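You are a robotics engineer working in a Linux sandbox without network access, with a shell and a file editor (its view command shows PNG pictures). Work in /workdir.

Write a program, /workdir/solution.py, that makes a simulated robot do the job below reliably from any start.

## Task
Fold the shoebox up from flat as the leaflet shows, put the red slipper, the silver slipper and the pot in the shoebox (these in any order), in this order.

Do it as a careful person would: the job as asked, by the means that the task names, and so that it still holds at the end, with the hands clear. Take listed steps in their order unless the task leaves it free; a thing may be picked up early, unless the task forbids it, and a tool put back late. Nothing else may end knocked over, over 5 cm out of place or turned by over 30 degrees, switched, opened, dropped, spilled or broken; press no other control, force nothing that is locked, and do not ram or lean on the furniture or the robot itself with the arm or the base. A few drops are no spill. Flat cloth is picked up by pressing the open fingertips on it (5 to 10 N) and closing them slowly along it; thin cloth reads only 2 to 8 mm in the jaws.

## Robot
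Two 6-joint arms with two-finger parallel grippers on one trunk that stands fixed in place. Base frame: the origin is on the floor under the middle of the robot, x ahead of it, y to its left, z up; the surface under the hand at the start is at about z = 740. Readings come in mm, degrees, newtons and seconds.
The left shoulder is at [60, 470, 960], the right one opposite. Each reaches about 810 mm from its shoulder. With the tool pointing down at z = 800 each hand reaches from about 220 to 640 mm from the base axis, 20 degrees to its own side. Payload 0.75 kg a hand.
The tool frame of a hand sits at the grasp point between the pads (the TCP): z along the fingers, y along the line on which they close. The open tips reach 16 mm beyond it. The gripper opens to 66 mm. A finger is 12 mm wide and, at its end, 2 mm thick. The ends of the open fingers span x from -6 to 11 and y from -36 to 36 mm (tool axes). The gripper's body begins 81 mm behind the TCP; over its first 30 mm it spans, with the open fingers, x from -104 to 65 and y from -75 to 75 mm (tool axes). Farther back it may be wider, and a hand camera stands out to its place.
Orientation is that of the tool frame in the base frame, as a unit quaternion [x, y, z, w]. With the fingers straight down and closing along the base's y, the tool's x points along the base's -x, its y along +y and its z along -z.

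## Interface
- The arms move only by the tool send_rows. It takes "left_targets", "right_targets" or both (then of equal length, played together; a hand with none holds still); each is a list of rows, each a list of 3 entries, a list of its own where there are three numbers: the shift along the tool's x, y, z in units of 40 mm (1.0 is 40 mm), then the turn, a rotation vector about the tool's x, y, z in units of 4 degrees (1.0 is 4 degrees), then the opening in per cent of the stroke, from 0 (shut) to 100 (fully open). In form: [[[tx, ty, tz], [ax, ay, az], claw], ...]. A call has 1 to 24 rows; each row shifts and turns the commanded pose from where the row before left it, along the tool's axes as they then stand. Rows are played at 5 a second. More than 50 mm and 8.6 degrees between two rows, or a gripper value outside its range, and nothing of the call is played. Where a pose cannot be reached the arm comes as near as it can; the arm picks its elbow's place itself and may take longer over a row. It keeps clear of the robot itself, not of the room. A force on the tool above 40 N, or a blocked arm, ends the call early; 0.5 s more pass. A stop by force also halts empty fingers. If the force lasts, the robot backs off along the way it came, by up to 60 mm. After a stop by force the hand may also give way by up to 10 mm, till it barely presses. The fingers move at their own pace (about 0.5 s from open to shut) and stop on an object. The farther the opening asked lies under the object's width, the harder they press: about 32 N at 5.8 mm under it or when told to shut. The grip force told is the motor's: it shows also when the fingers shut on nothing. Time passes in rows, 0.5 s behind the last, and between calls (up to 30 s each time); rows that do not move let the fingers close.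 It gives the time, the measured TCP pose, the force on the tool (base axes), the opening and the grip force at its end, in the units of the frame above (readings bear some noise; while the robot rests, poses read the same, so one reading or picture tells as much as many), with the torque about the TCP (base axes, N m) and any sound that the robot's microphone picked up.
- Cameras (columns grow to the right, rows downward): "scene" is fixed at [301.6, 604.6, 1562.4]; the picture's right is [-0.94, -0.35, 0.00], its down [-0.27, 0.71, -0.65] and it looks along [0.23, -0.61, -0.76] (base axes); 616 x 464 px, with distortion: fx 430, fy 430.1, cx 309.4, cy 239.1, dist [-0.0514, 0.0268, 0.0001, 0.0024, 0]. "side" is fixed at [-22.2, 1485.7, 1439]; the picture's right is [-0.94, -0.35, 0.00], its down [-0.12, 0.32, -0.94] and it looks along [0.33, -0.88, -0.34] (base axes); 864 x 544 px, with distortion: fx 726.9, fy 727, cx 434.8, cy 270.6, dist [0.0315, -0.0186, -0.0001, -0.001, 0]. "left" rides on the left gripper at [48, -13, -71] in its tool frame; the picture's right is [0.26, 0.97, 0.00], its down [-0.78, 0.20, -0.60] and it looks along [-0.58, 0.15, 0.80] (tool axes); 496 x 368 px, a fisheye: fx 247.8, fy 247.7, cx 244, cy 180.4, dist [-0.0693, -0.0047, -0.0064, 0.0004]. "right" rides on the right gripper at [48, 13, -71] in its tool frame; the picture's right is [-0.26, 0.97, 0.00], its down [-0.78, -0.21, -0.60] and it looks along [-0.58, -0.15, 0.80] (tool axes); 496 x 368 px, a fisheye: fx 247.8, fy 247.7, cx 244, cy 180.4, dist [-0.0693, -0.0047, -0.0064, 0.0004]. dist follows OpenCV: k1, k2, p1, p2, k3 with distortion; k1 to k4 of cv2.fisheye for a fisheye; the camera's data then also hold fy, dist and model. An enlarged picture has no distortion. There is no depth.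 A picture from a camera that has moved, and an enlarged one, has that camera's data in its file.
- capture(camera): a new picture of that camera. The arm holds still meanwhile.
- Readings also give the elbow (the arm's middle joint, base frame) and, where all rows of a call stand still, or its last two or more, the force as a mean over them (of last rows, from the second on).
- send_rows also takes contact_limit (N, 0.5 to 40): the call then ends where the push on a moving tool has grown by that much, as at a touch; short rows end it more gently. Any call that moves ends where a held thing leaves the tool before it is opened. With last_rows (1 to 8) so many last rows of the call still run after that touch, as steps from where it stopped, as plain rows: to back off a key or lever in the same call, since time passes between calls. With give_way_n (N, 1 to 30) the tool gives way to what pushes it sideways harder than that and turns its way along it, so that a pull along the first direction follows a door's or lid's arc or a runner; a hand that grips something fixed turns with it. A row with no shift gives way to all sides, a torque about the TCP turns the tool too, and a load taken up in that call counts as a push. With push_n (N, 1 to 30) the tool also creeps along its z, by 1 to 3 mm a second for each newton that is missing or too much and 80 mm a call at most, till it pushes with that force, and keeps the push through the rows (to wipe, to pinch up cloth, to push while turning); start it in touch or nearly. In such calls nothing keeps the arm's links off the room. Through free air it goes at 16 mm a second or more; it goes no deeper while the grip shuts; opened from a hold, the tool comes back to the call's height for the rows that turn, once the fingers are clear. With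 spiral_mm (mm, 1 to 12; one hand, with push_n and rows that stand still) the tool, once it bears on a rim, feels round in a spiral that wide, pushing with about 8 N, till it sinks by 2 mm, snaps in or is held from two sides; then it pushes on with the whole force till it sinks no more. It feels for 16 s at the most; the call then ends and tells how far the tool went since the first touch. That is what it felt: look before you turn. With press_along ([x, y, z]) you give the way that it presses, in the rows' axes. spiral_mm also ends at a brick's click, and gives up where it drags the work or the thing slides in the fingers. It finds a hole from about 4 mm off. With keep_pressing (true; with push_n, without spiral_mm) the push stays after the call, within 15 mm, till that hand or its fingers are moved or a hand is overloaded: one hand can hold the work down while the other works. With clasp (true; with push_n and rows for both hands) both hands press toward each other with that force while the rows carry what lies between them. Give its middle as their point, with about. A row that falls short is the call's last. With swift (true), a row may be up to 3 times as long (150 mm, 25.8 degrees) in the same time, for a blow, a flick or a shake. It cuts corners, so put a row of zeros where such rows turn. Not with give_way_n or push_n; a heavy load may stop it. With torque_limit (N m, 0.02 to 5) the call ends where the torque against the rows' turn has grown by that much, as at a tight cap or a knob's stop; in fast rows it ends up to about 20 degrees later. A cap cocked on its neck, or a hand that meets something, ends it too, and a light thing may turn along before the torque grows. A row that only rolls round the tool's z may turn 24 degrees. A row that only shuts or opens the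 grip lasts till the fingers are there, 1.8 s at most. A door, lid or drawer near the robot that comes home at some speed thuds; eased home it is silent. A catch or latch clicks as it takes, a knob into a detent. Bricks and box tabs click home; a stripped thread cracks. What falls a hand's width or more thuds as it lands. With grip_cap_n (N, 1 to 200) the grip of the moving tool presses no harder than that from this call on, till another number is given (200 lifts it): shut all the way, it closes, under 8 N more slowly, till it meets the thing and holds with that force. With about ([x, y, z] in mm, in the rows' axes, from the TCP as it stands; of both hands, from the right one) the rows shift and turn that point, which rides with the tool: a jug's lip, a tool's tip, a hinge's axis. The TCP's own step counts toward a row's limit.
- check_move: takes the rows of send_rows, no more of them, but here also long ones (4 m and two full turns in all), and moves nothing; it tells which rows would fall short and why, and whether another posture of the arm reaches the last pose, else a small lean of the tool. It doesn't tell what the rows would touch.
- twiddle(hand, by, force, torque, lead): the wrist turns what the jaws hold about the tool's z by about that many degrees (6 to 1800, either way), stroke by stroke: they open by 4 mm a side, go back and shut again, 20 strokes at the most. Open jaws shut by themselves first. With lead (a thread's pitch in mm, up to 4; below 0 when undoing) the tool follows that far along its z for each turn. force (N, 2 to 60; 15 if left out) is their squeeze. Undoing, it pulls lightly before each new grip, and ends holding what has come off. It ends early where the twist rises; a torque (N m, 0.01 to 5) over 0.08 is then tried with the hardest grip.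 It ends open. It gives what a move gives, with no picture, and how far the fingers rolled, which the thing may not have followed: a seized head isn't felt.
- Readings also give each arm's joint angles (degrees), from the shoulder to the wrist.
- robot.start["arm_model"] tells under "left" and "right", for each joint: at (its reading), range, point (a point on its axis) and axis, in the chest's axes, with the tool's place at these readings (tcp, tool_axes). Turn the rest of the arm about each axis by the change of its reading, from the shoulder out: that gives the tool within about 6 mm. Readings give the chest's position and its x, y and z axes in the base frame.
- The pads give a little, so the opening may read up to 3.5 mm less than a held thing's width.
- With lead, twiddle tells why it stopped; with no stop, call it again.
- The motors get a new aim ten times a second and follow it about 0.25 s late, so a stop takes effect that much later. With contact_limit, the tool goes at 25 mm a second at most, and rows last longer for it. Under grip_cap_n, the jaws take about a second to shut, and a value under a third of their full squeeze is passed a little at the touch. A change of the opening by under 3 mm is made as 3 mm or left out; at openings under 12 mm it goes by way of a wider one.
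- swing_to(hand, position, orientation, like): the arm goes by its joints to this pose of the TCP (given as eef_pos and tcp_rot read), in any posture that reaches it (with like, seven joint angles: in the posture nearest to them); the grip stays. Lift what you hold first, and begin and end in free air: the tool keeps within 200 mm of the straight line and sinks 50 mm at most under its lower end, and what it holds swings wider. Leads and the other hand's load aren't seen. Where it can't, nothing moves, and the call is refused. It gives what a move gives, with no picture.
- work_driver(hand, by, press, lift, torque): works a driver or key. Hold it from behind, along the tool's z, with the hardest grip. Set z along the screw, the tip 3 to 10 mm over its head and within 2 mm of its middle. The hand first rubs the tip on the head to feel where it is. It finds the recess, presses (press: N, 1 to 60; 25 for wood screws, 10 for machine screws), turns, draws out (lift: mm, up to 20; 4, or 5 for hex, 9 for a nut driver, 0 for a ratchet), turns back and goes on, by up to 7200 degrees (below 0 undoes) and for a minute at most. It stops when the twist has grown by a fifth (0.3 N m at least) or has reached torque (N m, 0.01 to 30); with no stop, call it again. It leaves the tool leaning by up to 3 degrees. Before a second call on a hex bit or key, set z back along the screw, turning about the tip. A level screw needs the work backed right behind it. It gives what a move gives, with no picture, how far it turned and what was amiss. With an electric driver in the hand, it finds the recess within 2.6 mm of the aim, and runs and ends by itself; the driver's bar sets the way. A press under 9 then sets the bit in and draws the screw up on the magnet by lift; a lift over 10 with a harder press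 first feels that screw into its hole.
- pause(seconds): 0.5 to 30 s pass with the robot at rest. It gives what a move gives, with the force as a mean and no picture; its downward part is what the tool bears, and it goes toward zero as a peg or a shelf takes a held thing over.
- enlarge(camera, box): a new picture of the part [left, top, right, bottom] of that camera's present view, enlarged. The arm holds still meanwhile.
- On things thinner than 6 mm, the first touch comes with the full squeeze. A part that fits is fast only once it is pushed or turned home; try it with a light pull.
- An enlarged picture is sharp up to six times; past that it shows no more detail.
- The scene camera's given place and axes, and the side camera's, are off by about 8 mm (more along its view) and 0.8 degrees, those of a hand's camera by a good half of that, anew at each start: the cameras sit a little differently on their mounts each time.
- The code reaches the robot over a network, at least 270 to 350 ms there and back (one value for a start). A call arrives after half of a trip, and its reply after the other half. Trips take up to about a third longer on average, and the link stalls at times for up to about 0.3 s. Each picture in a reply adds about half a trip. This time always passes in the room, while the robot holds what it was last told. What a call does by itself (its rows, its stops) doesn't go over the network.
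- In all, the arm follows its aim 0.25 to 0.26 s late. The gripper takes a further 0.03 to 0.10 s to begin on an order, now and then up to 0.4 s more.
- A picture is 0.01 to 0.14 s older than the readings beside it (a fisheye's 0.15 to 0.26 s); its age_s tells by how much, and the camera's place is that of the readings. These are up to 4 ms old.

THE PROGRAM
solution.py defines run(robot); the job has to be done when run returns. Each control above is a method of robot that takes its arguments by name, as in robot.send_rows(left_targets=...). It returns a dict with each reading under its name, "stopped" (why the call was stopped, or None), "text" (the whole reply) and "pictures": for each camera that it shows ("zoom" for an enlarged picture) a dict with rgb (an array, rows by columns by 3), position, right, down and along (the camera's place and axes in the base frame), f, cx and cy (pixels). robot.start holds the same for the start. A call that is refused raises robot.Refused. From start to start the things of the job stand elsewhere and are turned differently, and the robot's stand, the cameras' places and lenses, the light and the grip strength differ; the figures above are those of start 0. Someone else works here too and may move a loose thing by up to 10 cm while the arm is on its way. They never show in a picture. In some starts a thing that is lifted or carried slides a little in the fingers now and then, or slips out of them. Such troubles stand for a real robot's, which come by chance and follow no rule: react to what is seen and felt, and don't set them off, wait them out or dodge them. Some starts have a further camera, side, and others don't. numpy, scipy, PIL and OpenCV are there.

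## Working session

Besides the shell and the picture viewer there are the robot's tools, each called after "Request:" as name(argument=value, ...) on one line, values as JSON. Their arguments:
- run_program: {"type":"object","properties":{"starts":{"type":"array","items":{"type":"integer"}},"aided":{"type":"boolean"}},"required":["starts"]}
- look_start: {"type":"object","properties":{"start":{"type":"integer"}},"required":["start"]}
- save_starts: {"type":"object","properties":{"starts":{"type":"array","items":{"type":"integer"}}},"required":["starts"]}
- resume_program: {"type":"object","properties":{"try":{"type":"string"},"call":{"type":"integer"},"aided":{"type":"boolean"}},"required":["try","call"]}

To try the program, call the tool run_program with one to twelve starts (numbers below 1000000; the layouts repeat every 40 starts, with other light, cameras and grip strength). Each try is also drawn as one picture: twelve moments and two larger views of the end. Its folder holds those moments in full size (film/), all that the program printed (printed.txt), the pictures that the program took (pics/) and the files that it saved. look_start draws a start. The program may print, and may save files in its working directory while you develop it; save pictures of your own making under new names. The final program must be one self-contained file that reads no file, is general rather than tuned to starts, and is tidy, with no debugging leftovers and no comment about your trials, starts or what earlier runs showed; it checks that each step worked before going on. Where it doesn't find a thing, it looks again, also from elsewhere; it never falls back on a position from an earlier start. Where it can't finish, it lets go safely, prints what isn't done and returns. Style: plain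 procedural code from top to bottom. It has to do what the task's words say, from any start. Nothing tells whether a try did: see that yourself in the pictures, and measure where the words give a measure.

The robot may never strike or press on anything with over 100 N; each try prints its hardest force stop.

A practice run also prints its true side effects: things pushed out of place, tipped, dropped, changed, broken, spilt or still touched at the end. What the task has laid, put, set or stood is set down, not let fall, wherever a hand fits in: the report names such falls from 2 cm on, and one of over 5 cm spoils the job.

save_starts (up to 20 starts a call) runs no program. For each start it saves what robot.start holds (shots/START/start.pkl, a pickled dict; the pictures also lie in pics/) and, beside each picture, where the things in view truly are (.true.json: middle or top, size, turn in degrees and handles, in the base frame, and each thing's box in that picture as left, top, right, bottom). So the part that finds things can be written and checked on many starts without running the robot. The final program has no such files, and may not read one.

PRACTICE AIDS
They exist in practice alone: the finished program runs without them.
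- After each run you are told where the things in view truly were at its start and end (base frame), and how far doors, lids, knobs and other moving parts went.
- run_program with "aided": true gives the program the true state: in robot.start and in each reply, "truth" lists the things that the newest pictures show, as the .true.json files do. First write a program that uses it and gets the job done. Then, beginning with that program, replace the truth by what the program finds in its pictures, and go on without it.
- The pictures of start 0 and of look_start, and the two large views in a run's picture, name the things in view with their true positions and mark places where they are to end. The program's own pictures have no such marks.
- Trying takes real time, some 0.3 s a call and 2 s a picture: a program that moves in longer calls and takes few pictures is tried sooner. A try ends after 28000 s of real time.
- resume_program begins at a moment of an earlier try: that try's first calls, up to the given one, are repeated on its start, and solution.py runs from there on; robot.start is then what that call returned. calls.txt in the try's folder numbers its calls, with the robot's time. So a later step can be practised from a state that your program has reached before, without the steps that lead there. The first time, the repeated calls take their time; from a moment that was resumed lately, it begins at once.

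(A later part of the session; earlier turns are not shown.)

```bash
cd /workdir && sed -n 160,215p runs/071_start2017/log.txt | cut -c1-260; grep -n "def meet_edge" -A48 src/d_fold.py
```

```text
  box 1v None q=0.95 at [358.6 -96.4  18.9] err [ 161.4 -287.8    0.3] FW=0(90) BW=88(0) RFE=0(-37) RBE=-39(0)
#134 284s press_on:1100 swin   
#135 286s press_on:1102  L[-2 -1  2] F[ 2 -2  2] o2.3/0   
#136 288s press_on:1103  L[-3  1 -3] F[-1  0 14] o2.3/0   
#137 288s picture_of_box:922 capt   
  box 1v None q=0.95 at [359.1 -96.3  18.8] err [ 162.  -287.7    0.2] FW=0(90) BW=89(0) RFE=0(-37) RBE=-39(0)
#138 291s loosen_edge:1128  R[2 0 4] F[ 2  0 -3] o61.8/0   
#139 293s loosen_edge:1128 swin   
#140 295s meet_edge:1112  R[-1 -0 -0] F[3 2 3] o61.8/0   
#141 297s meet_edge:1113  R[-6 -2  1] F[-19 -16  21] o64.1/7   
#142 298s meet_edge:1117  R[2 1 2] F[-8 -6  9] o62.3/2   
#143 300s meet_edge:1118  R[1 1 1] F[-16 -14  15] o63.5/5   
#144 302s loosen_edge:1131  R[1 1 1] F[-11  -8  12] o62.6/2 [361_-97_-161.7] BW=3  
#145 304s loosen_edge:1132  R[1 0 0] F[ 5  5 -5] o65.5/0 BW=1  
#146 305s meet_edge:1112  R[ 1 -0  0] F[ 4  5 -5] o65.5/0   
#147 308s meet_edge:1113  R[-6 -3  1] F[-22 -18  28] o66.1/2   
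#148 309s meet_edge:1117  R[-5 -3  1] F[-22 -16  28] o66.1/2   
#149 310s meet_edge:1117  R[-2 -1  1] F[2 2 7] o65.8/1  STOP stopped in row 1 (right hand): the force on the tool passed its limit at 40 N (the readings are from 
< do_step @149 HALTED stopped in row 1 (right hand): the force on the tool passed its limit at 40 N (the readings are from [361 -97 -161.7] FW=90 BW=1 LFE=-37 RFE=-37 LWT=1 RWT=1
#150 311s let_go:346  L[-2  1 -3] F[-7  9 18] o2.3/0 [362_-97_-161.7]  
#151 313s let_go:346  R[-0 -0  0] F[3 4 2] o65.2/0   
#152 315s let_go:347  R[-1 -2 -4] F[-0 -2 -5] o65.5/0   
#153 317s let_go:346  L[-1 -1 -2] F[-6  7  4] o2.3/0 [362_-99_-161.6]  
#154 319s let_go:347  L[-2  1 -7] F[-0  0 -5] o2.3/0 [362_-98_-161.3]  
#155 322s attempt:1548 swin   
#156 325s attempt:1548 swin   
> do_step the front wall @156 [362 -98 -161.3] FW=90 BW=1 LFE=-37 RFE=-37 LWT=1 RWT=1
#157 326s picture_of_box:921 swin   
#158 326s picture_of_box:922 capt   
  box 1v front q=0.94 at [361.  -96.8  18.8] err [ 164.8 -289.4    0. ] FW=1(90) BW=89(1) RFE=0(-37) RBE=-39(0)
> set_aside red slipper @158 [362 -98 -161.3] FW=90 BW=1 LFE=-37 RFE=-37 LWT=1 RWT=1
#159 330s look_down:883 swin   
#160 332s look_down:884  L[-1  1 -0] F[ 8 -2 -0] o66.1/0   
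#161 333s look_down:884 swin [362_-98_-161.2]  
#162 333s look_down:885 capt   
  found red slipper [344.6 358.2] 329 s=1.12 inbox [131.4 435.9] err [133.8 619.8] 0
< set_aside @162 -> None est [361.  -96.8  18.8] [362 -98 -161.2] FW=90 BW=1 LFE=-37 RFE=-37 LWT=1 RWT=1
> set_aside silver slipper @162 [362 -98 -161.2] FW=90 BW=1 LFE=-37 RFE=-37 LWT=1 RWT=1
#163 337s look_down:883 swin [362_-98_-161.3]  
#164 339s look_down:884 swin   
#165 339s look_down:885 capt   
  found silver slipper [ 293.9 -429. ] 89 s=0.99 inbox [-170.7 -292.7] err [  30.2 -955.4] 3
< set_aside @165 -> None est [361.  -96.8  18.8] [362 -98 -161.3] FW=90 BW=1 LFE=-37 RFE=-37 LWT=1 RWT=1
> set_aside pot @165 [362 -98 -161.3] FW=90 BW=1 LFE=-37 RFE=-37 LWT=1 RWT=1
#166 343s look_down:884 swin   
#167 343s look_down:885 capt   
  found pot [ 466.2 -367.7] 3 s=1.00 inbox [  12.1 -290.3] err [ 376.4 -831.9] -23
< set_aside @167 -> None est [361.  -96.8  18.8] [362 -98 -161.3] FW=90 BW=1 LFE=-37 RFE=-37 LWT=1 RWT=1
#168 346s press_on:1100  L[-0  0 -0] F[ 5 -2 -1] o3.8/0   
#169 349s press_on:1100 swin   
#170 351s press_on:1102  L[-1 -0  0] F[-0  0  3] o3.8/0   
#171 353s press_on:1103  L[-2  0 -2] F[-2  5 15] o3.8/0   
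#172 355s picture_of_box:921 swin   
#173 355s picture_of_box:922 capt   
  box 1v None q=0.94 at [360.1 -97.3  19. ] err [ 163.9 -289.9    0.2] FW=1(90) BW=88(1) RFE=0(-37) RBE=-39(0)
#174 358s loosen_edge:1128  R[-1  0  1] F[ 2  0 -3] o61.5/0   
86:def meet_edge(hand, out, edge, jaws, tilt):
87-    """Set the outer fingertip on the table beside a raw edge and slide it against that edge.
88-    Pushed away from its arm, the fingertip may wedge on the table; then it is eased up till it slides."""
89-    def at(beyond, height, force=None):
90-        return at_box(jaw_pose(hand, out, edge + beyond, height, jaws, tilt), jaws, force)
91-
92-    move(hand, at(8, 6), mm=18, degrees=4)
93-    move(hand, at(7, 0), at(7, 0, -7 * W), at(6, 0, -5 * W), at(1.5, 0, -5 * W - 7 * out), mm=2.5)
94-    press = 5
95-    while press > -7 and fingertip(hand, out)[0] > edge + 3.5:
96-        press -= 3
97-        move(hand, at(1.5, 0, -press * W - 8 * out))
98-    move(hand, at(-2, 0, -max(press, 2) * W - 10 * out), mm=2.5)
99-    if fingertip(hand, out)[0] > edge + 0.5:
100-        move(hand, at(-3, 0, -3 * W - 13 * out), wait=1)
101-    return at(-1, 0, -9 * W - 7 * out)
102-
103-
104-def loosen_edge(hand, out, edge):
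105-    """Rock the hand over onto its inner fingertip, so that the outer one takes the flat edge up a little
106-    by friction. Let go, the edge stays a hair over the table, which gives the finger a hold under it."""
107-    jaws = OPEN - 4
108-    travel(hand, at_box(jaw_pose(hand, out, edge + 8, 0, jaws, 4))[0], jaws)
109-    pressed = meet_edge(hand, out, edge, jaws, 4)
110-    rocked = [at_box(jaw_pose(hand, out, edge - 1, max(0, CARD - jaws * sin(tilt)), jaws, tilt)) for tilt in (1.5, -1.7)]
111-    move(hand, pressed, *rocked, degrees=0.7)
112-    move(hand, way(jaws=OPEN, force=NO_FORCE), way(), at_box(jaw_pose(hand, out, edge + 8, 6, OPEN)), mm=5)
113-
114-
115-def raise_panel(hand, out, hinge, first, last, length=WALL):
116-    """Get the outer fingertip behind a panel that stands at the first angle, and swing it up to the last."""
117-    scale = WALL / length
118-    flat = length * sin(first) < 20
119-    first = scale if flat else min(first, 84)
120-    edge, height = hinge + length * cos(first), length * sin(first)
121-    if flat:
122-        loosen_edge(hand, out, edge)
123-        move(hand, meet_edge(hand, out, edge, OPEN, 8), at_box(force=-7 * out))
124-    else:
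125-        beside = at_box(jaw_pose(hand, out, edge + 10, max(0, height - 14), OPEN, 8 * cos(first)))
126-        travel(hand, beside[0], OPEN, max(110, height + 20))
127-        move(hand, beside)
128-
129-    def at(angle):
130-        jaws = np.interp(angle - max(first, 55), [0, 35], [OPEN, 26])
131-        inward = np.interp(angle, [2, 8, 45, 84, 160], [7, 1 + 6 * scale, 1 + 6 * scale, 3, 1])
132-        push = W * min(0.2 * angle, 3 * scale) * cos(angle) - out * inward
133-        return at_box(panel_pose(hand, out, hinge, angle, jaws, length, min(height, 14)), jaws, push)
134-
```

```bash
cd /workdir && sed -n 215,245p runs/071_start2017/log.txt | cut -c1-220; sed -n 1,85p src/d_fold.py
```

```text
#174 358s loosen_edge:1128  R[-1  0  1] F[ 2  0 -3] o61.5/0   
#175 360s loosen_edge:1128 swin   
#176 362s meet_edge:1112  R[ 0  0 -1] F[2 2 2] o61.5/0   
#177 364s meet_edge:1113  R[-5 -2  1] F[-18 -14  21] o63.8/7   
#178 365s meet_edge:1117  R[1 1 1] F[-10 -10  13] o62.9/5   
#179 366s meet_edge:1118  R[0 1 1] F[-13  -9  11] o63.2/6   
#180 369s loosen_edge:1131  R[1 2 1] F[-11 -10  13] o62.3/3 [362_-98_-161.5] BW=4  
#181 371s loosen_edge:1132  R[ 1 -0  0] F[ 5  6 -4] o66.1/0 [363_-98_-161.3] BW=1  
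#182 372s meet_edge:1112  R[1 0 0] F[ 4  6 -5] o66.1/0   
#183 375s meet_edge:1113  R[-5 -2  1] F[-20 -17  25] o66.1/0 [363_-98_-161.5]  
#184 376s meet_edge:1117  R[-5 -2  1] F[-20 -17  22] o66.1/0   
#185 377s meet_edge:1117  R[-3 -1  1] F[-16 -10  21] o66.1/0   
#186 378s meet_edge:1117  R[3 3 2] F[-10  -8   4] o66.1/1 [363_-98_-161.3]  
#187 379s meet_edge:1118  R[0 2 2] F[-12  -9  10] o66.1/0   
#188 380s raise_panel:1143  R[1 2 2] F[-2 -1 -0] o66.1/0 [363_-98_-161.1]  
#189 386s raise_panel:1158  R[-31 -11  27] F[-7 -6  0] o26.1/0 [363_-98_-160.9] BW=1  
#190 389s raise_panel:1158  R[-1 -1 -2] F[-6 -6  3] o26.1/0   
#191 390s fold_wall:1168  R[ 0 -0 -2] F[-4 -4  2] o26.1/0   
#192 393s fold_wall:1172  R[0 1 0] F[ 6  6 -4] o26.1/0   
#193 394s picture_of_box:921  R[-1  1 -1] F[-1 -1 -5] o26.1/0   
#194 396s picture_of_box:921  R[-1 -0 -0] F[-1 -2 -5] o66.1/0   
#195 398s picture_of_box:921 swin   
#196 398s picture_of_box:922 capt   
  box 1v front q=0.93 at [361.3 -97.2  19.2] err [ 166.3 -289.6    0. ] FW=1(90) BW=88(1) RFE=0(-37) RBE=-39(0)
#197 400s picture_of_box:921 swin   
#198 400s picture_of_box:922 capt   
#199 404s picture_of_box:921 swin   
#200 404s picture_of_box:922 capt   
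  box 3v front q=0.93 at [361.7 -97.1  19.1] err [ 166.7 -289.4   -0. ] FW=2(90) BW=89(1) RFE=0(-37) RBE=-39(0)
#201 407s loosen_edge:1128  R[ 0 -1 -0] F[-5 -1  0] o62.1/0 [363_-98_-161.1]  
#202 409s loosen_edge:1128 swin   
# ---------------------------------------------------------------- folding

WALL_GRIP, EAR_GRIP, EAR_GRIP_HEIGHT = 55.0, 50.0, 40.0
PIN_FORCE, DRAG_FORCE = 20.0, 14.0
OVERBEND = 160.0
# The tips of the inner and the outer finger, as (v, z), that roll an end wall in.
ROLL = (((175, 135), (220, 95)), ((175, 72), (220, 32)), ((135, 74), (180, 30)), ((97, 74), (142, 30)), ((75, 74), (120, 36)),
        ((62, 66), (108.5, 38)), ((64, 50), (108.5, 32)), ((70, 34), (108, 24)), ((82, 20), (107.5, 18)),
        ((86, 14), (108.5, 17)))


def jaw_pose(hand, out, reach, height, jaws, tilt=0):
    """In the box frame: the jaws close along `out`, with the outer fingertip at this reach and height, lower by `tilt`."""
    along, across = -W * cos(tilt) - out * sin(tilt), out * cos(tilt) - W * sin(tilt)
    way_round = np.sign(np.cross(across, along) @ (-SIDE[hand] * V if out[0] else -U))
    tip = out * reach + W * height + V * SIDE[hand] * WALL_GRIP * abs(out[0])
    return tool_pose(tip, along, across * way_round, way_round * jaws / 2)


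def pin_pose(hand, u, v, lean, roll=0):
    """In the box frame: shut fingers on the flat card, leaning to their own side, the camera toward the other."""
    s = SIDE[hand]
    return tool_pose([u, v * s, CARD + 6 * sin(lean)], -W * cos(lean) - V * s * sin(lean), V * sin(roll) - U * s * cos(roll))


def panel_pose(hand, out, hinge, angle, jaws, length=WALL, under=1.0):
    """The outer fingertip behind a panel that stands at this angle, at least `under` below its edge."""
    if angle > 84:
        up = length - 13
        return jaw_pose(hand, out, hinge + up * cos(angle) + sin(angle) - 1, up * sin(angle) - cos(angle) + 1, jaws)
    tilt, under = np.interp(angle, [45, 84], [8, 0]), max(under, np.interp(angle, [45, 84], [0, 13]))
    inset = np.interp(angle, [0, 20, 70, 84], [1, 3, 3, 1.5]) + under * sin(tilt)
    return jaw_pose(hand, out, hinge + length * cos(angle) - inset, length * sin(angle) - under, jaws, tilt)


def ear_pose(hand, across, angle, turn=None):
    """The jaws astride an ear that stands at this angle."""
    s = SIDE[hand]
    swung, turned = (about_z(np.radians(a) * across * s) for a in (angle, angle if turn is None else turn))
    grip = [across * HALF_WIDTH, s * EAR_HINGE, EAR_GRIP_HEIGHT] + swung @ [across, s * EAR_GRIP, 0]
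    return tool_pose(grip, -W, turned @ U * across * s)


def roll_pose(hand, inner, outer):
    """The pose and the opening that put the fingertips at these places."""
    along, up = np.subtract(outer, inner)
    jaws = np.hypot(along, up)
    return jaw_pose(hand, V * SIDE[hand], *outer, jaws, np.degrees(np.arctan2(-up, along))), jaws


def seat_pose(hand):
    """Shut fingertips on the inner edge of an end wall's top."""
    s = SIDE[hand]
    return tool_pose([0, 101 * s, WALL + CARD], -W * cos(8) - V * s * sin(8), U * s)


def at_box(pose=None, jaws=None, force=None):
    """A waypoint given in the box frame."""
    box = on_table(S.place)
    return way(None if pose is None else box @ pose, jaws, None if force is None else box[:3, :3] @ force)


def fingertip(hand, out):
    """Where the outer fingertip is, as its distance along `out` and its height."""
    tips = apply(np.linalg.inv(on_table(S.place)) @ here(hand), [[0, side * opening(hand) / 2, TIP] for side in (1, -1)])
    tip = max(tips, key=lambda tip: tip @ out)
    return tip @ out, tip[2]


def astray(hand):
    return np.linalg.norm(here(hand)[:3, 3] - S.arm[hand].goal[:3, 3])


def press_on(poses, force):
    """Set shut fingers on the box and keep them pressing."""
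    targets = {hand: on_table(S.place) @ pose for hand, pose in poses.items()}
    targets = {hand: T for hand, T in targets.items()
               if not S.arm[hand].force.any() or step_count(S.arm[hand].goal, T, 10, 5) > 1}
    for hand, T in targets.items():
        travel(hand, T, 3)
    if targets:
        move_both({hand: [way(shifted(T, W * 15))] for hand, T in targets.items()}, mm=20)
        move_both({hand: [way(T), way(force=-W * force)] for hand, T in targets.items()}, mm=5)
```

```bash
cd /workdir && cat src/a_base.py
```

```text
"""Fold the shoebox as the leaflet shows, then put the two slippers and the pot in it.

Lengths are in mm, forces in N, joint angles in radians and all other angles in degrees.
The box frame has u across the box (away from the robot), v along it (to the left) and z up from the table.
"""
import re
from contextlib import suppress
from types import SimpleNamespace

import cv2
import numpy as np
from scipy.ndimage import distance_transform_edt, map_coordinates
from scipy.optimize import least_squares
from scipy.spatial.transform import Rotation

HANDS = ('left', 'right')
SIDE = {'left': 1, 'right': -1}
OTHER = {'left': 'right', 'right': 'left'}
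U, V, W = np.eye(3)
TABLE = 740.0
TIP = 16.0
OPEN = 66.0
NO_FORCE = np.zeros(3)

S = SimpleNamespace()


class Stuck(Exception):
    """The job cannot go on."""


class Halted(Exception):
    """A move has ended early."""


# ---------------------------------------------------------------- geometry

def sin(degrees):
    return np.sin(np.radians(degrees))


def cos(degrees):
    return np.cos(np.radians(degrees))


def about_y(a):
    return np.array([[np.cos(a), 0, np.sin(a)], [0, 1, 0], [-np.sin(a), 0, np.cos(a)]])


def about_z(a):
    return np.array([[np.cos(a), -np.sin(a), 0], [np.sin(a), np.cos(a), 0], [0, 0, 1]])


def heading(degrees):
    return np.array([cos(degrees), sin(degrees), 0])


def frame(rotation, position):
    T = np.eye(4)
    T[:3, :3], T[:3, 3] = rotation, position
    return T


def nudge(x):
    """The frame for a shift x[:3] and a rotation vector x[3:] in degrees."""
    return frame(Rotation.from_rotvec(np.radians(x[3:])).as_matrix(), x[:3])


def on_table(place):
    """The frame of a place (x, y, turn) on the table."""
    return frame(about_z(np.radians(place[2])), [place[0], place[1], TABLE])


def apply(T, points):
    return np.asarray(points, float) @ T[:3, :3].T + T[:3, 3]


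def shifted(T, shift):
    return frame(T[:3, :3], T[:3, 3] + shift)


def tool_pose(point, along, across, offset=0.0):
    """The tool pose with the fingers along `along`, closing along `across`, and `point` level with
    the fingertips, `offset` from their middle."""
    z = along / np.linalg.norm(along)
    y = across - z * (across @ z)
    y = y / np.linalg.norm(y)
    return frame(np.column_stack([np.cross(y, z), y, z]), np.asarray(point, float) - y * offset - z * TIP)


def step_count(A, B, mm, degrees):
    turn = np.degrees(Rotation.from_matrix(B[:3, :3] @ A[:3, :3].T).magnitude())
    return max(1, int(np.ceil(max(np.linalg.norm(B[:3, 3] - A[:3, 3]) / mm, turn / degrees) - 1e-6)))


def between(A, B, share):
    turn = Rotation.from_matrix(B[:3, :3] @ A[:3, :3].T).as_rotvec()
    return frame(Rotation.from_rotvec(turn * share).as_matrix() @ A[:3, :3], A[:3, 3] + (B[:3, 3] - A[:3, 3]) * share)


# ---------------------------------------------------------------- the arms

SHOULDER = {hand: np.array([60, 470 * SIDE[hand], 960.0]) for hand in HANDS}
UPPER_ARM, FOREARM, WRIST_TO_TCP, ELBOW_OFFSET = 305.85, 300.0, 199.8, np.radians(11.23)
JOINT_LOW = np.radians([-170, -100, 6, -170, -100, -168])
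JOINT_HIGH = np.radians([170, 67, 172, 170, 120, 168])
REACH = 578.0
# The platform that carries the arms: its front edge, its top and its underside, with a margin.
PLATFORM_X, PLATFORM_Z, PLATFORM_LOW = 178.0, 855.0, 775.0
# Outer points of a hand in its tool frame: the rail, the camera, the housing opposite the camera, and the fingers.
HAND_HULL = np.array([[x, side * y, z] for side in (1, -1) for x, y, z in (
    (0, 75, -81), (66, 25, -65), (-104, 22, -81), (0, 36, TIP), (0, 44, -14), (0, 53, -50), (0, 0, -WRIST_TO_TCP))])
# Joint stiffness (N m per radian), and how far a joint rests off its aim (degrees), at no load and per N m of it.
STIFFNESS = np.array([210, 330, 300, 85, 85, 15.0])
SAG, SAG_PER_LOAD = np.array([0, 0, 0, 0, -0.1, -0.1]), np.array([0, -0.19, -0.09, -0.69, -0.64, 0])
DRAG, DRAG_PER_LOAD = np.array([0.16, 0.63, 0.39, 0.16, 0.2, 0.24]), np.array([0, 0.07, 0, 0.2, 0.19, 0])


def chain(hand, q):
    """The tool pose at the joint angles q, a point on each joint's axis, and the axes."""
    s, shoulder = SIDE[hand], SHOULDER[hand]
    base = about_z(-s * q[0])
    elbow = shoulder + base @ about_y(q[1] + ELBOW_OFFSET) @ W * UPPER_ARM
    forearm = base @ about_y(q[1] + q[2])
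    wrist = elbow + forearm @ W * FOREARM
    rolled = forearm @ about_z(-s * q[3])
    tool = rolled @ about_y(q[4]) @ about_z(-s * q[5])
    points = np.array([shoulder, shoulder, elbow, wrist, wrist, wrist])
    axes = np.array([-s * W, base @ V, base @ V, -s * forearm @ W, rolled @ V, -s * tool @ W])
    return frame(tool, wrist + tool @ W * WRIST_TO_TCP), points, axes


def wrist_reach(hand, T):
    return T[..., :3, 3] - T[..., :3, 2] * WRIST_TO_TCP - SHOULDER[hand]


def joints_for(hand, T):
    """The joint angles for one tool pose or an array of them."""
    s = SIDE[hand]
    x, y, z = np.moveaxis(wrist_reach(hand, T), -1, 0)
    azimuth, out = np.arctan2(y, x), np.hypot(x, y)
    bend = np.arccos(np.clip((out ** 2 + z ** 2 - UPPER_ARM ** 2 - FOREARM ** 2) / (2 * UPPER_ARM * FOREARM), -1, 1))
    raised = np.arctan2(out, z) - np.arctan2(FOREARM * np.sin(bend), UPPER_ARM + FOREARM * np.cos(bend))
    pitch = raised + bend
    ca, sa, cp, sp = np.cos(azimuth), np.sin(azimuth), np.cos(pitch), np.sin(pitch)
    forearm = np.moveaxis(np.array([[ca * cp, sa * cp, -sp], [-sa, ca, 0 * ca], [ca * sp, sa * sp, cp]]), (0, 1), (-2, -1))
    M = forearm @ T[..., :3, :3]
    return np.stack([-s * azimuth, raised - ELBOW_OFFSET, bend + ELBOW_OFFSET, -s * np.arctan2(M[..., 1, 2], M[..., 0, 2]),
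                     np.arccos(np.clip(M[..., 2, 2], -1, 1)), -s * np.arctan2(M[..., 2, 1], -M[..., 2, 0])], -1)


def slack(hand, T):
    """By how much (about mm) the arm can hold these poses within its reach and joints, clear of its platform."""
    q = joints_for(hand, T)
    hull = T[..., :3, :3] @ HAND_HULL.T + T[..., :3, 3:]
    return np.min([REACH - np.linalg.norm(wrist_reach(hand, T), axis=-1),
                   2 * np.degrees(np.minimum(q - JOINT_LOW, JOINT_HIGH - q).min(-1)),
                   2 * (np.degrees(q[..., 4]) - 8),
                   np.maximum(hull[..., 0, :] - PLATFORM_X, hull[..., 2, :] - PLATFORM_Z).min(-1)], axis=0) - S.caution


def command_for(hand, q, sense, force=NO_FORCE):
    """The pose to command so that the soft joints rest at q and the fingertips push with `force`.
    `sense` (-1 to 1) is the way that each joint last moved, against its friction."""
    T, points, axes = chain(hand, q)

    def torques(at, push):
        return (axes * np.cross(at - points, push)).sum(1) / 1000

    weight = torques(apply(T, [-8, 0, 80 - WRIST_TO_TCP]), -8.83 * W)
    weight[:3] += torques((points[2] + points[3]) / 2, -6.87 * W)[:3]
    weight[:2] += torques((points[1] + points[2]) / 2, -7.85 * W)[:2]
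    lag = SAG + SAG_PER_LOAD * weight + sense * (DRAG + DRAG_PER_LOAD * abs(weight))
    return chain(hand, q + np.radians(lag) + torques(apply(T, W * TIP), force) / STIFFNESS)[0]


def true_pose(hand, q, errors=None):
    """Where the tool truly is at the readings q. The errors are six joint offsets, six of the arm's
    base and six of the camera's mount."""
    errors = S.arm[hand].errors if errors is None else errors
    return base_error(errors) @ chain(hand, q + np.radians(errors[:6]))[0]


def base_error(errors):
    middle = on_table([400, 0, 0])
    return middle @ nudge(errors[6:12]) @ np.linalg.inv(middle)


def readings_for(hand, T):
    errors = S.arm[hand].errors
    return joints_for(hand, np.linalg.inv(base_error(errors)) @ T) - np.radians(errors[:6])


def read_pose(hand):
    return frame(Rotation.from_quat(S.reply[hand + '_tcp_rot']).as_matrix(), S.reply[hand + '_eef_pos'])


def here(hand):
    return true_pose(hand, joints_for(hand, read_pose(hand)))


def opening(hand):
    return S.reply[hand + '_opening']


# ---------------------------------------------------------------- moving

def way(pose=None, jaws=None, force=None):
    """A waypoint. What is left out stays as it was."""
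    return pose, jaws, force


def take_stock(hand):
    """Go on from where the hand is, pushing on nothing."""
    arm = S.arm[hand]
    arm.q, arm.sense, arm.force = joints_for(hand, read_pose(hand)), np.zeros(6), NO_FORCE
    arm.goal = true_pose(hand, arm.q)
    arm.aim = arm.command = command_for(hand, arm.q, 0)


def plan_commands(hand, waypoints, mm, degrees):
    """The commanded poses and openings that lead the true tool through the waypoints."""
    arm, commands = S.arm[hand], []
    for pose, jaws, force in waypoints:
        pose = arm.goal if pose is None else pose
        jaws = arm.jaws if jaws is None else jaws
        force = arm.force if force is None else force
        if min(jaws, arm.jaws) < 12:
            arm.jaws = jaws
        count = max(step_count(arm.goal, pose, mm, degrees), int(np.linalg.norm(force - arm.force) / 6))
        for share in np.arange(1, count + 1) / count:
            q = readings_for(hand, between(arm.goal, pose, share))
            arm.sense, arm.q = np.clip(arm.sense + np.degrees(q - arm.q) / 0.06, -1, 1), q
            commands.append((command_for(hand, q, arm.sense, arm.force + (force - arm.force) * share),
                             arm.jaws + (jaws - arm.jaws) * share))
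        arm.goal, arm.jaws, arm.force = pose, jaws, force
    return commands


def rows_for(commands):
    """Rows for each hand from its present command on, of equal number, and the command after each row."""
    rows, after = {hand: [] for hand in commands}, {hand: [S.arm[hand].command] for hand in commands}
    for k in range(max(map(len, commands.values()))):
        ends = {hand: c[min(k, len(c) - 1)] for hand, c in commands.items()}
        count = max(step_count(after[hand][-1], end[0], 45, 8) for hand, end in ends.items())
        for hand, (pose, jaws) in ends.items():
            start = after[hand][-1]
            for share in np.arange(1, count + 1) / count:
                after[hand].append(between(start, pose, share))
                step = np.linalg.inv(after[hand][-2]) @ after[hand][-1]
                turn = np.degrees(Rotation.from_matrix(step[:3, :3]).as_rotvec())
                rows[hand].append([(step[:3, 3] / 40).tolist(), (turn / 4).tolist(), float(np.clip(jaws / OPEN * 100, 0, 100))])
    return rows, after


def note(reply):
    """Keep a reply, and tell why its move ended early. A stop takes the push off both arms."""
    S.reply = reply
    S.heard += reply.get('heard') or ''
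    if reply['stopped']:
        for hand in HANDS:
            S.arm[hand].command = command_for(hand, joints_for(hand, read_pose(hand)), 0)
    return reply['stopped'] or ('out of reach' if 'out of reach' in reply['text'] else None)


def send(rows, after, first=0, **options):
    """Send as many rows, from the first on, as one call takes. Tells why they ended early, if they did."""
    try:
        reply = S.robot.send_rows(**{hand + '_targets': r[first:first + 24] for hand, r in rows.items()}, **options)
    except S.robot.Refused as refusal:
        return f'a move is refused: {refusal}'
    for hand in rows:
        S.arm[hand].command = after[hand][min(first + 24, len(rows[hand]))]
    return note(reply)


def play(commands, persist, **options):
    """Send the commands, once a holding hand presses again. With `persist`, go on when something springs out of the jaws."""
    for hand, arm in S.arm.items():
        if hand not in commands and arm.force.any() and not np.allclose(arm.command, arm.aim):
            if send(*rows_for({hand: [(arm.aim, arm.jaws)]})):
                arm.aim = arm.command
    rows, after = rows_for(commands)
    for first in range(0, len(next(iter(rows.values()))), 24):
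        stop = send(rows, after, first, **options)
        if stop and persist and 'held thing' in stop:
            done = first + int(re.search(r'row (\d+)', stop).group(1))
            rest = {hand: [(pose, row[2] / 100 * OPEN) for pose, row in zip(after[hand][done:], rows[hand][done - 1:])]
                    for hand in rows}
            return play(rest, persist - 1, **options)
        if stop:
            for hand in rows:
                take_stock(hand)
            raise Halted(stop)


def move_both(paths, mm=15, degrees=7, wait=0, persist=6, **options):
    """Lead the hands through their waypoints, by at most `mm` and `degrees` a row."""
    commands = {}
    for hand, waypoints in paths.items():
        commands[hand] = plan_commands(hand, waypoints, mm, degrees)
        commands[hand] += commands[hand][-1:] * wait
        S.arm[hand].aim = commands[hand][-1][0]
    play(commands, persist, **options)


def move(hand, *waypoints, **options):
    move_both({hand: waypoints}, **options)


def swing(hand, T):
    """Go to T through free air by the joints. False if the robot finds no way."""
    arm = S.arm[hand]
    q = readings_for(hand, T)
    sense = np.clip(np.degrees(q - arm.q) / 0.5, -1, 1)
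    command = command_for(hand, q, sense)
    try:
        reply = S.robot.swing_to(hand=hand, position=command[:3, 3].tolist(), like=np.insert(np.degrees(q), 2, 0).tolist(),
                                 orientation=Rotation.from_matrix(command[:3, :3]).as_quat().tolist())
    except S.robot.Refused:
        return False
    arm.q, arm.sense, arm.goal, arm.force, arm.command, arm.aim = q, sense, T, NO_FORCE, command, command
    if note(reply):
        take_stock(hand)
        return False
    return True


def lifted(T, height):
    """T, raised if need be so that its fingertips are `height` over the table."""
    return shifted(T, W * max(0, TABLE + TIP + height - T[2, 3]))


def rise(hand, height=110):
    """Stop pushing and lift the fingertips to this height."""
    arm = S.arm[hand]
    for _ in range(3):
        if arm.goal[2, 3] < TABLE + TIP + height - 1 or arm.force.any():
            with suppress(Halted):
                move(hand, way(force=NO_FORCE), way(lifted(arm.goal, 20)), way(lifted(arm.goal, height)), mm=22)


def let_go(hand, jaws=30):
    """Open the jaws where they are, and rise."""
    with suppress(Halted):
        move(hand, way(jaws=max(jaws, opening(hand)), force=NO_FORCE), wait=2, grip_cap_n=200)
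    rise(hand)


def rest_pose(hand):
    return tool_pose([330, 380 * SIDE[hand], TABLE + 220], -W, V)


def travel(hand, T, jaws=None, height=110):
    """Rise, and swing to a pose over T."""
    rise(hand, height)
    if jaws is not None and abs(jaws - S.arm[hand].jaws) > 1:
        move(hand, way(jaws=jaws), grip_cap_n=200)
    if not (swing(hand, lifted(T, height)) or swing(hand, rest_pose(hand)) and swing(hand, lifted(T, height))):
        raise Halted(f'the place is out of reach for the {hand} arm')


def park(hand):
    if not np.allclose(S.arm[hand].goal, rest_pose(hand)):
        with suppress(Halted):
            travel(hand, rest_pose(hand))
```

```bash
cd /workdir && sed -n 245,275p runs/071_start2017/log.txt | cut -c1-220; sed -n 134,260p src/d_fold.py
```

```text
#202 409s loosen_edge:1128 swin   
#203 411s meet_edge:1112  R[0 0 0] F[2 2 3] o62.1/0   
#204 413s meet_edge:1113  R[-4 -2  1] F[-18 -15  21] o64.1/7   
#205 414s meet_edge:1117  R[2 1 1] F[-11  -9  11] o62.9/3   
#206 416s meet_edge:1118  R[1 1 2] F[-14  -9  12] o63.8/6   
#207 418s loosen_edge:1131  R[1 1 1] F[-12 -10  13] o62.9/3 [363_-98_-160.8] BW=3  
#208 420s loosen_edge:1132  R[0 1 0] F[ 5  8 -5] o65.8/0 BW=1  
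#209 421s meet_edge:1112  R[0 1 0] F[ 5  7 -5] o65.8/0   
#210 424s meet_edge:1113  R[-5 -1  1] F[-21 -13  26] o66.1/0   
#211 425s meet_edge:1117  R[-5 -1  1] F[-20 -15  21] o66.1/1   
#212 426s meet_edge:1117  R[-1  1  1] F[-14 -10  18] o66.1/0   
#213 427s meet_edge:1118  R[-0  2  1] F[-18 -14  17] o66.1/1 [364_-98_-160.8]  
#214 428s raise_panel:1143  R[1 2 2] F[-3  1  6] o66.1/1   
#215 434s raise_panel:1158  R[-33 -10  27] F[-9 -5  3] o26.4/2 [366_-98_-160.0] BW=95  
#216 437s raise_panel:1158  R[-2  1  5] F[-11 -10  16] o27.0/4 BW=150 LBE=-24 RBE=-24  
#217 438s fold_wall:1168  R[-0  1  1] F[-3 -3 13] o25.8/0 BW=158 LBE=-53 RBE=-53  
#218 439s fold_wall:1168  R[-0  1 -2] F[ 0  1 11] o25.8/0 BW=162 LBE=-71 RBE=-71  
#219 442s fold_wall:1172  R[ 1  2 -1] F[ 6  6 -3] o25.8/0 BW=88 LBE=-35  
#220 444s picture_of_box:921  R[-1 -1 -1] F[-1 -1 -5] o25.8/0 RBE=-35  
#221 445s picture_of_box:921  R[-1 -1  0] F[-2 -0 -5] o65.8/0   
#222 447s picture_of_box:921 swin   
#223 447s picture_of_box:922 capt   
  box 1v front q=0.95 at [364.8 -96.6  20.1] err [ 172.6 -288.7    0.1] FW=88 BW=89 RFE=-36 RBE=-39(-35)
< do_step @223 -> None est [364.8 -96.6  20.1] [366 -98 -160.0] FW=90 BW=88 LFE=-37 LBE=-35 RFE=-37 RBE=-35 LWT=1 RWT=1
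> do_step the left front ear @223 [366 -98 -160.0] FW=90 BW=88 LFE=-37 LBE=-35 RFE=-37 RBE=-35 LWT=1 RWT=1
> drag_box [330.   0. -10.] @223 [366 -98 -160.0] FW=90 BW=88 LFE=-37 LBE=-35 RFE=-37 RBE=-35 LWT=1 RWT=1
#224 451s drag_box:1366  L[ 0 -1 -3] F[-0 -0 -6] o3.8/0 [366_-99_-160.1]  
#225 454s drag_box:1366 swin   
#226 455s drag_box:1366 swin   
#227 458s press_on:1100 swin [366_-99_-160.0]  
#228 459s press_on:1100  R[ 1 -1  0] F[ 2  0 -1] o3.5/0   

    angles = [first + 1.2 * scale]
    while angles[-1] < last:
        angles.append(min(last, angles[-1] + np.clip(angles[-1] / 6, 1.2 * scale, 8 * scale)))
    move(hand, *map(at, angles), mm=12)


def fold_wall(hand, across):
    """Raise a long wall and crease it so far that it springs back to upright."""
    out, push = U * across, 4
    raise_panel(hand, out, HALF_WIDTH, S.folds[WALL_NAME[across]], OVERBEND)
    for _ in range(4):
        missing = np.degrees(np.arcsin(np.clip((fingertip(hand, out)[1] - 1.9) / 44, -1, 1))) - (180 - OVERBEND)
        push = min(28, push + np.clip(missing + 1, 0, 8))
        move(hand, way(force=-W * push))
        if missing < 1:
            break
    back = [at_box(panel_pose(hand, out, HALF_WIDTH, a, 26)) for a in np.linspace(OVERBEND - 10, 85, 8)]
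    move(hand, way(force=NO_FORCE), *back, at_box(jaw_pose(hand, out, HALF_WIDTH + 13, 44, 26)), mm=12)


def fold_ear(hand, across):
    """Pinch an ear, turn it in and hold it there, so far and so long that it springs back to lie across the end."""
    angle = S.folds[f'{hand} {WALL_NAME[across]} ear']
    astride = at_box(ear_pose(hand, across, angle, max(angle, -15)))
    angle = max(angle, -15)
    travel(hand, astride[0], 50)
    move(hand, astride, at_box(ear_pose(hand, across, angle)))
    move(hand, way(jaws=0), wait=2, grip_cap_n=200)
    turning = [at_box(ear_pose(hand, across, a)) for a in (*np.arange(angle, OVERBEND - 4, 8), OVERBEND)]
    move(hand, *turning, mm=12, degrees=8.1, wait=10)
    back = [at_box(ear_pose(hand, across, a)) for a in np.arange(OVERBEND - 7, 100, -7)]
    move(hand, *back, at_box(ear_pose(hand, across, 94), 24), way(), mm=12, degrees=8.1)


def raise_end(hand, first):
    """Swing the whole end up against the ears, and crease its flap over the top of the outer wall."""
    out = V * SIDE[hand]
    raise_panel(hand, out, HALF_LENGTH, first, 90, FLAP_EDGE - HALF_LENGTH)
    arc = [at_box(shifted(panel_pose(hand, out, HALF_LENGTH, a, 26, WALL + 4), W * WALL), 26, -3 * out * sin(a))
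           for a in range(100, 161, 10)]
    move(hand, *arc, way(force=NO_FORCE), *arc[-3:0:-2], at_box(jaw_pose(hand, out, 150, 125, 26), force=NO_FORCE), mm=12)


def roll_end(hand):
    """Push the outer wall upright, roll the inner wall over the ears, and stroke it down into its slots."""
    out = V * SIDE[hand]
    poses = [at_box(*roll_pose(hand, *tips)) for tips in ROLL]
    move(hand, *poses[:2], mm=20, grip_cap_n=200)
    for first, last, wait in ((2, 6, 0), (6, 8, 15), (8, 10, 0)):
        move(hand, *poses[first:last], mm=6, degrees=3, wait=wait)
        if astray(hand) > 14:
            raise Halted('the end wall does not give')

    def at(height, jaws, force=None):
        return at_box(jaw_pose(hand, out, 107, height, jaws, -8), jaws, force)

    for again, pull in enumerate((7, 10)):
        move(hand, way(jaws=15), at(19, 15), at(19, 8), way(), way(), mm=4)
        if not (again and has_clicked()):
            move(hand, at(18, 8, pull * out - 6 * W), at(5, 8, pull * (out - 1.8 * W)), mm=2, wait=1)
        move(hand, way(force=NO_FORCE), way(jaws=20), way())
        if has_clicked():
            break
    move(hand, at_box(jaw_pose(hand, out, 113, 20, 24), 24), mm=12)


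def fold_end(hand, _):
    outer, bend = S.folds[f'{hand} outer'], S.folds[f'{hand} top'] + S.folds[f'{hand} inner']
    S.heard = ''
    if outer < 30 or bend < 15:
        raise_end(hand, outer + bend / 2)
    else:
        pose, jaws = roll_pose(hand, *ROLL[0])
        travel(hand, at_box(pose)[0], jaws)
    roll_end(hand)
    if not has_clicked():
        press_on({hand: seat_pose(hand)}, 24)
```

```bash
cd /workdir && cat dev/wrap.py; cat dev/sol_dev.py; cat tools/sub.py; sed -n 150,160p runs/071_start2017/log.txt | cut -c1-200
```

```text
import sys,os,pickle,types,glob,time,inspect,traceback,copy
import numpy as np
np.set_printoptions(precision=1,suppress=True,linewidth=250)
def source(): return ''.join(open(f).read() for f in sorted(glob.glob('/workdir/src/[a-z]_*.py')))
def load(keep=False):
    m=types.ModuleType('sol'); src=source(); sys.modules['sol']=m
    if keep: open('sol_used.py','w').write(src)
    exec(compile(src,os.path.abspath('sol_used.py') if keep else 'sol','exec'),m.__dict__); return m
LOG=None
def log(*a): print(*a,file=LOG,flush=True)
def short(t): return ''.join(w[0] for w in t['name'][8:].split()).upper()
ORDER=('FW','BW','LFE','LBE','RFE','RBE','LOW','LWT','LIW','ROW','RWT','RIW')
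def true_place(T):
    b=T['shoebox']; a0=np.radians((b['yaw']+180)%180-90); H={short(t):t for t in T.values() if 'pivot' in t}
    M={'FW':(-76,0),'BW':(76,0),'LOW':(0,105.7),'ROW':(0,-105.7)}
    p=np.array([(0,0)]+[M[k] for k in M if k in H],float); q=np.array([b['centre'][:2]]+[H[k]['pivot'][:2] for k in M if k in H],float)
    pc,qc=p.mean(0),q.mean(0); a=np.angle((((q-qc)@[1,1j])*np.conj((p-pc)@[1,1j])).sum()+8000*np.exp(1j*a0)); c=qc@[1,1j]-np.exp(1j*a)*(pc@[1,1j])
    return np.array([c.real,c.imag,np.degrees(a)])
class Spy:
    def __init__(s,robot,m,n=0):
        s.r=robot; s.m=m; s.n=n; s.start=robot.start; s.Refused=robot.Refused; s.T={}; s.last=''; s.place=None; s.t=0; s.shots=[]; s.eat(robot.start)
    def eat(s,r):
        T={t['name']:t for t in r.get('truth',[])}; s.T.update(T); s.t=r.get('time',s.t)
        if 'shoebox' in T: s.place=true_place(T)
    def folds(s): return {short(t):t['now'] for t in s.T.values() if 'now' in t}
    def state(s):
        if s.place is None: return ''
        F=s.folds(); return f"[{s.place[0]:.0f} {s.place[1]:.0f} {s.place[2]:.1f}] "+' '.join(f"{k}={F[k]:.0f}" for k in ORDER if k in F and abs(F[k])>.6)
    def __getattr__(s,name):
        def f(**k):
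            fr=[x for x in traceback.extract_stack() if x.filename.endswith('sol_used.py')]
            who=[x for x in fr if x.name not in ('send','play','move_both','move','swing','picture','travel','park','<listcomp>','holding','rise')]
            tag=f'{who[-1].name}:{who[-1].lineno}' if who else ''
            try: r=getattr(s.r,name)(**k)
            except s.Refused as e: s.n+=1; log(f'#{s.n} {tag} {name} REFUSED',str(e)[:200]); raise
            s.n+=1; s.eat(r); S=s.m.S; out=''
            if name=='capture':
                s.shots.append(dict(n=s.n,tag=tag,camera=k['camera'],T=copy.deepcopy(s.T),place=s.place,folds=s.folds(),S=snap(S),pic=r['pictures'][k['camera']]))
                pickle.dump(s.shots.pop(),open(f'shot_{s.n:04d}.pkl','wb'))
            if 'time' in r:
                old=S.reply; S.reply=r
                for h in ('left','right'):
                    if h+'_targets' in k:
                        e=s.m.here(h)[:3,3]-S.arm[h].goal[:3,3]; out+=f" {h[0].upper()}{e.round(0)} F{np.array(r[h+'_force']).round(0)} o{r[h+'_opening']:.1f}/{r[h+'_finger_force']:.0f}"
                S.reply=old
            far=[l for l in r.get('text','').split('\n') if 'out of reach' in l or 'falls short' in l or 'fell short' in l]
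            st=s.state(); new=' '.join(x for x in st.replace(' ','_',2).split() if x not in s.last.replace(' ','_',2).split()); s.last=st
            log(f"#{s.n} {s.t:.0f}s {tag} {name[:4] if name!='send_rows' else ''}{out}".replace('. ',' ').replace('.]',']'),new,('STOP '+r['stopped'][:100]) if r.get('stopped') else '',r.get('heard') or '',*far)
            return r
        return f
def snap(S): return pickle.dumps({k:v for k,v in vars(S).items() if k not in ('robot','reply','steps')}|{'reply':{k:v for k,v in S.reply.items() if k not in('pictures','truth','text')}})
def setup(robot,resume=None,stages=()):
    global LOG; LOG=open('log.txt','w'); m=load(True); spy=Spy(robot,m,resume[1] if resume else 0)
    if resume:
        vars(m.S).update(pickle.load(open(f'/workdir/runs/{resume[0]}/state_{resume[1]:04d}.pkl','rb'))); m.S.robot=spy
    def stage(name):
        g=getattr(m,name)
        def f(*a,**k):
            open(f'state_{spy.n:04d}.pkl','wb').write(snap(m.S)); log(f'> {name} {a[0][0].name if name=="do_step" else a[0] if name in ("carry","drag_box","put_in","set_aside") else ""} @{spy.n} {spy.state()}')
            try: r=g(*a,**k)
            except m.Halted as e: log(f'< {name} @{spy.n} HALTED {str(e)[:100]}',spy.state()); raise
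            log(f'< {name} @{spy.n} ->',r if isinstance(r,(bool,np.bool_,float,int,str,type(None))) else '',f'est {m.S.place}' if hasattr(m.S,'place') else '',spy.state()); open(f'state_{spy.n:04d}.pkl','wb').write(snap(m.S)); return r
        setattr(m,name,f)
    for n in stages: stage(n)
    m.print=lambda *a:(log('PRINT',*a),print(*a))
    return m,spy
NAMES={'FW':'front','BW':'back','LFE':'left front ear','LBE':'left back ear','RFE':'right front ear','RBE':'right back ear','LOW':'left outer','LWT':'left top','LIW':'left inner','ROW':'right outer','RWT':'right top','RIW':'right inner'}
def gauge(m,spy):
    m.S.G=m.on_table(m.S.place)@np.linalg.inv(m.on_table(spy.place))
def in_my_frame(m,place):
    T=m.S.G@m.on_table(place); return np.array([T[0,3],T[1,3],np.degrees(np.arctan2(T[1,0],T[0,0]))])
def true_thing(m,spy,name):
    t=spy.T[name]; p=in_my_frame(m,[*t['centre'][:2],t['yaw']+90]); return types.SimpleNamespace(centre=p[:2],turn=p[2],length=t['size'][1],width=t['size'][0])
import sys; sys.path.insert(0,'/workdir/dev')
import wrap, watch
def run(robot):
    m,spy=wrap.setup(robot,stages=('calibrate','set_aside','drag_box','do_step','put_in'))
    watch.watch(m,spy)
    m.run(spy)
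def sub(f,a,b):
    f='/workdir/src/'+f if '/' not in f else f
    s=open(f).read(); assert s.count(a)==1,(f,a,s.count(a)); open(f,'w').write(s.replace(a,b))
#125 264s press_on:1102  L[-0 -1  0] F[ 1 -1  4] o2.3/0 R[1 1 2] F[3 2 2] o3.8/0   
#126 266s press_on:1103  L[-1 -0  0] F[-0  2 14] o2.0/0 R[-0 -0 -0] F[-0 -0  8] o3.8/0 [328_53_-172.8]  
#127 271s drag_box:1375  L[ 1 10 -1] F[-3 13 14] o2.3/0 R[-4  5  0] F[4 7 3] o3.8/0 [360_-89_-161.8] RWT=1  
#128 272s drag_box:1375  L[ 1  2 -0] F[-4 11 14] o2.3/0 R[-2 -3  0] F[-1  3  1] o3.8/0 [361_-97_-161.8]  
#129 275s drag_box:1376  L[-1  1 -2] F[-1 -0 -5] o2.3/0 R[ 1 -2 -1] F[-1 -1 -5] o3.8/0 [361_-97_-161.4]  
< drag_box @129 -> None est [ 360. -100.   20.] [361 -97 -161.4] FW=90 LFE=-37 RFE=-37 LWT=1 RWT=1
#130 278s see_box:1556 swin   
#131 279s picture_of_box:921  R[ 2 -1  1] F[ 2  1 -4] o65.8/0   
#132 280s picture_of_box:921 swin   
#133 280s picture_of_box:922 capt   
  box 1v None q=0.95 at [358.6 -96.4  18.9] err [ 161.4 -287.8    0.3] FW=0(90) BW=88(0) RFE=0(-37) RBE=-39(0)
```

```bash
cd /workdir && cat src/g_run.py
```

```text
# ---------------------------------------------------------------- the job

def attempt(action, *arguments, tries=6):
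    """Do an action. Where it halts, let go, take the hands away and begin it anew."""
    for _ in range(tries):
        try:
            return action(*arguments)
        except Halted as halt:
            reason = str(halt)
            S.caution += 8 * ('out of reach' in reason)
            for hand in sorted(HANDS, key=lambda hand: S.arm[hand].force[2] < -10):
                let_go(hand, 30 * (S.arm[hand].force[2] > -10))
            for hand in HANDS:
                park(hand)
            S.box_seen = False
    raise Stuck(reason)


def see_box(step):
    """Look at the box with the hand that does this step, the other one out of the way."""
    hand = best_option(step).hand
    park(OTHER[hand])
    look_at_box(hand)


def place_box(steps):
    """See to it that the box lies where the first of the steps can be done."""
    for _ in range(4):
        if not S.box_seen:
            see_box(steps[0])
        if suits(steps[0], S.place):
            return
        drag_box(best_place(steps, S.place))
        S.box_seen = False
    raise Halted(f'the shoebox does not come within reach for {steps[0].name}')


def is_done(step):
    return all(low <= S.folds[name] <= high for name, (low, high) in step.bounds.items())


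def do_step(steps):
    """Do the first of the steps while the other hand holds the box down, and look whether it has worked."""
    step = steps[0]
    if not S.box_seen:
        see_box(step)
        clear_table(steps)
    place_box(steps)
    way_to = best_option(step)
    hand, holder = way_to.hand, OTHER[way_to.hand]
    if S.arm[hand].force.any():
        park(hand)
    press_on({holder: way_to.pin}, PIN_FORCE)
    look_at_box(hand)
    if step_count(S.arm[holder].goal, on_table(S.place) @ way_to.pin, 20, 10) > 1:
        raise Halted('the shoebox has moved')
    for _ in range(2):
        if not is_done(step):
            S.doubt = step.part
            step.act(hand, step.across)
            S.folds.update(step.result)
            look_at_box(hand)
    if not is_done(step):
        raise Halted(f'{step.name} does not stay folded')


def pack(step, name, slot):
    """Put a thing in the box, which is brought within reach first while it is still empty."""
    see_box(step)
    if all(inside_walls(thing.centre) < 0 for thing in S.things.values()):
        survey([step])
        place_box([step])
    put_in(name, *slot)


def things_outside(step, names):
    """Those of the things that a fresh look does not show in the box."""
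    see_box(step)
    outside = list(names)
    for name in names:
        with suppress(Stuck):
            if shows_in_box(name):
                outside.remove(name)
    return outside


def run(robot):
    begin(robot)
    folded, outside, troubles = False, THINGS, []
    try:
        views = attempt(calibrate)
        map_table(views)
        mask_fingers(views)
        glimpses = [spot_things(view) for view in views]
        for name in THINGS:
            attempt(find_thing, name, glimpses)

        steps = all_steps()
        clear_table(steps)
        for k in range(len(steps) - 1):
            attempt(do_step, steps[k:])
        folded = True

        slots = packing_slots()
        outside = list(slots)
        for _ in range(2):
            for name in outside:
                try:
                    attempt(pack, steps[-1], name, slots[name], tries=8)
                except Stuck as trouble:
                    troubles.append(str(trouble))
            outside = attempt(things_outside, steps[-1], slots)
            if not outside:
                break
    except Stuck as trouble:
        troubles.append(str(trouble))

    for hand in HANDS:
        park(hand)
    if outside:
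        to_do = ([] if folded else ['folding the shoebox']) + [f'putting the {name} in it' for name in outside]
        print(f'Not done: {", ".join(to_do)}.', *(f'{trouble.capitalize()}.' for trouble in troubles))
```

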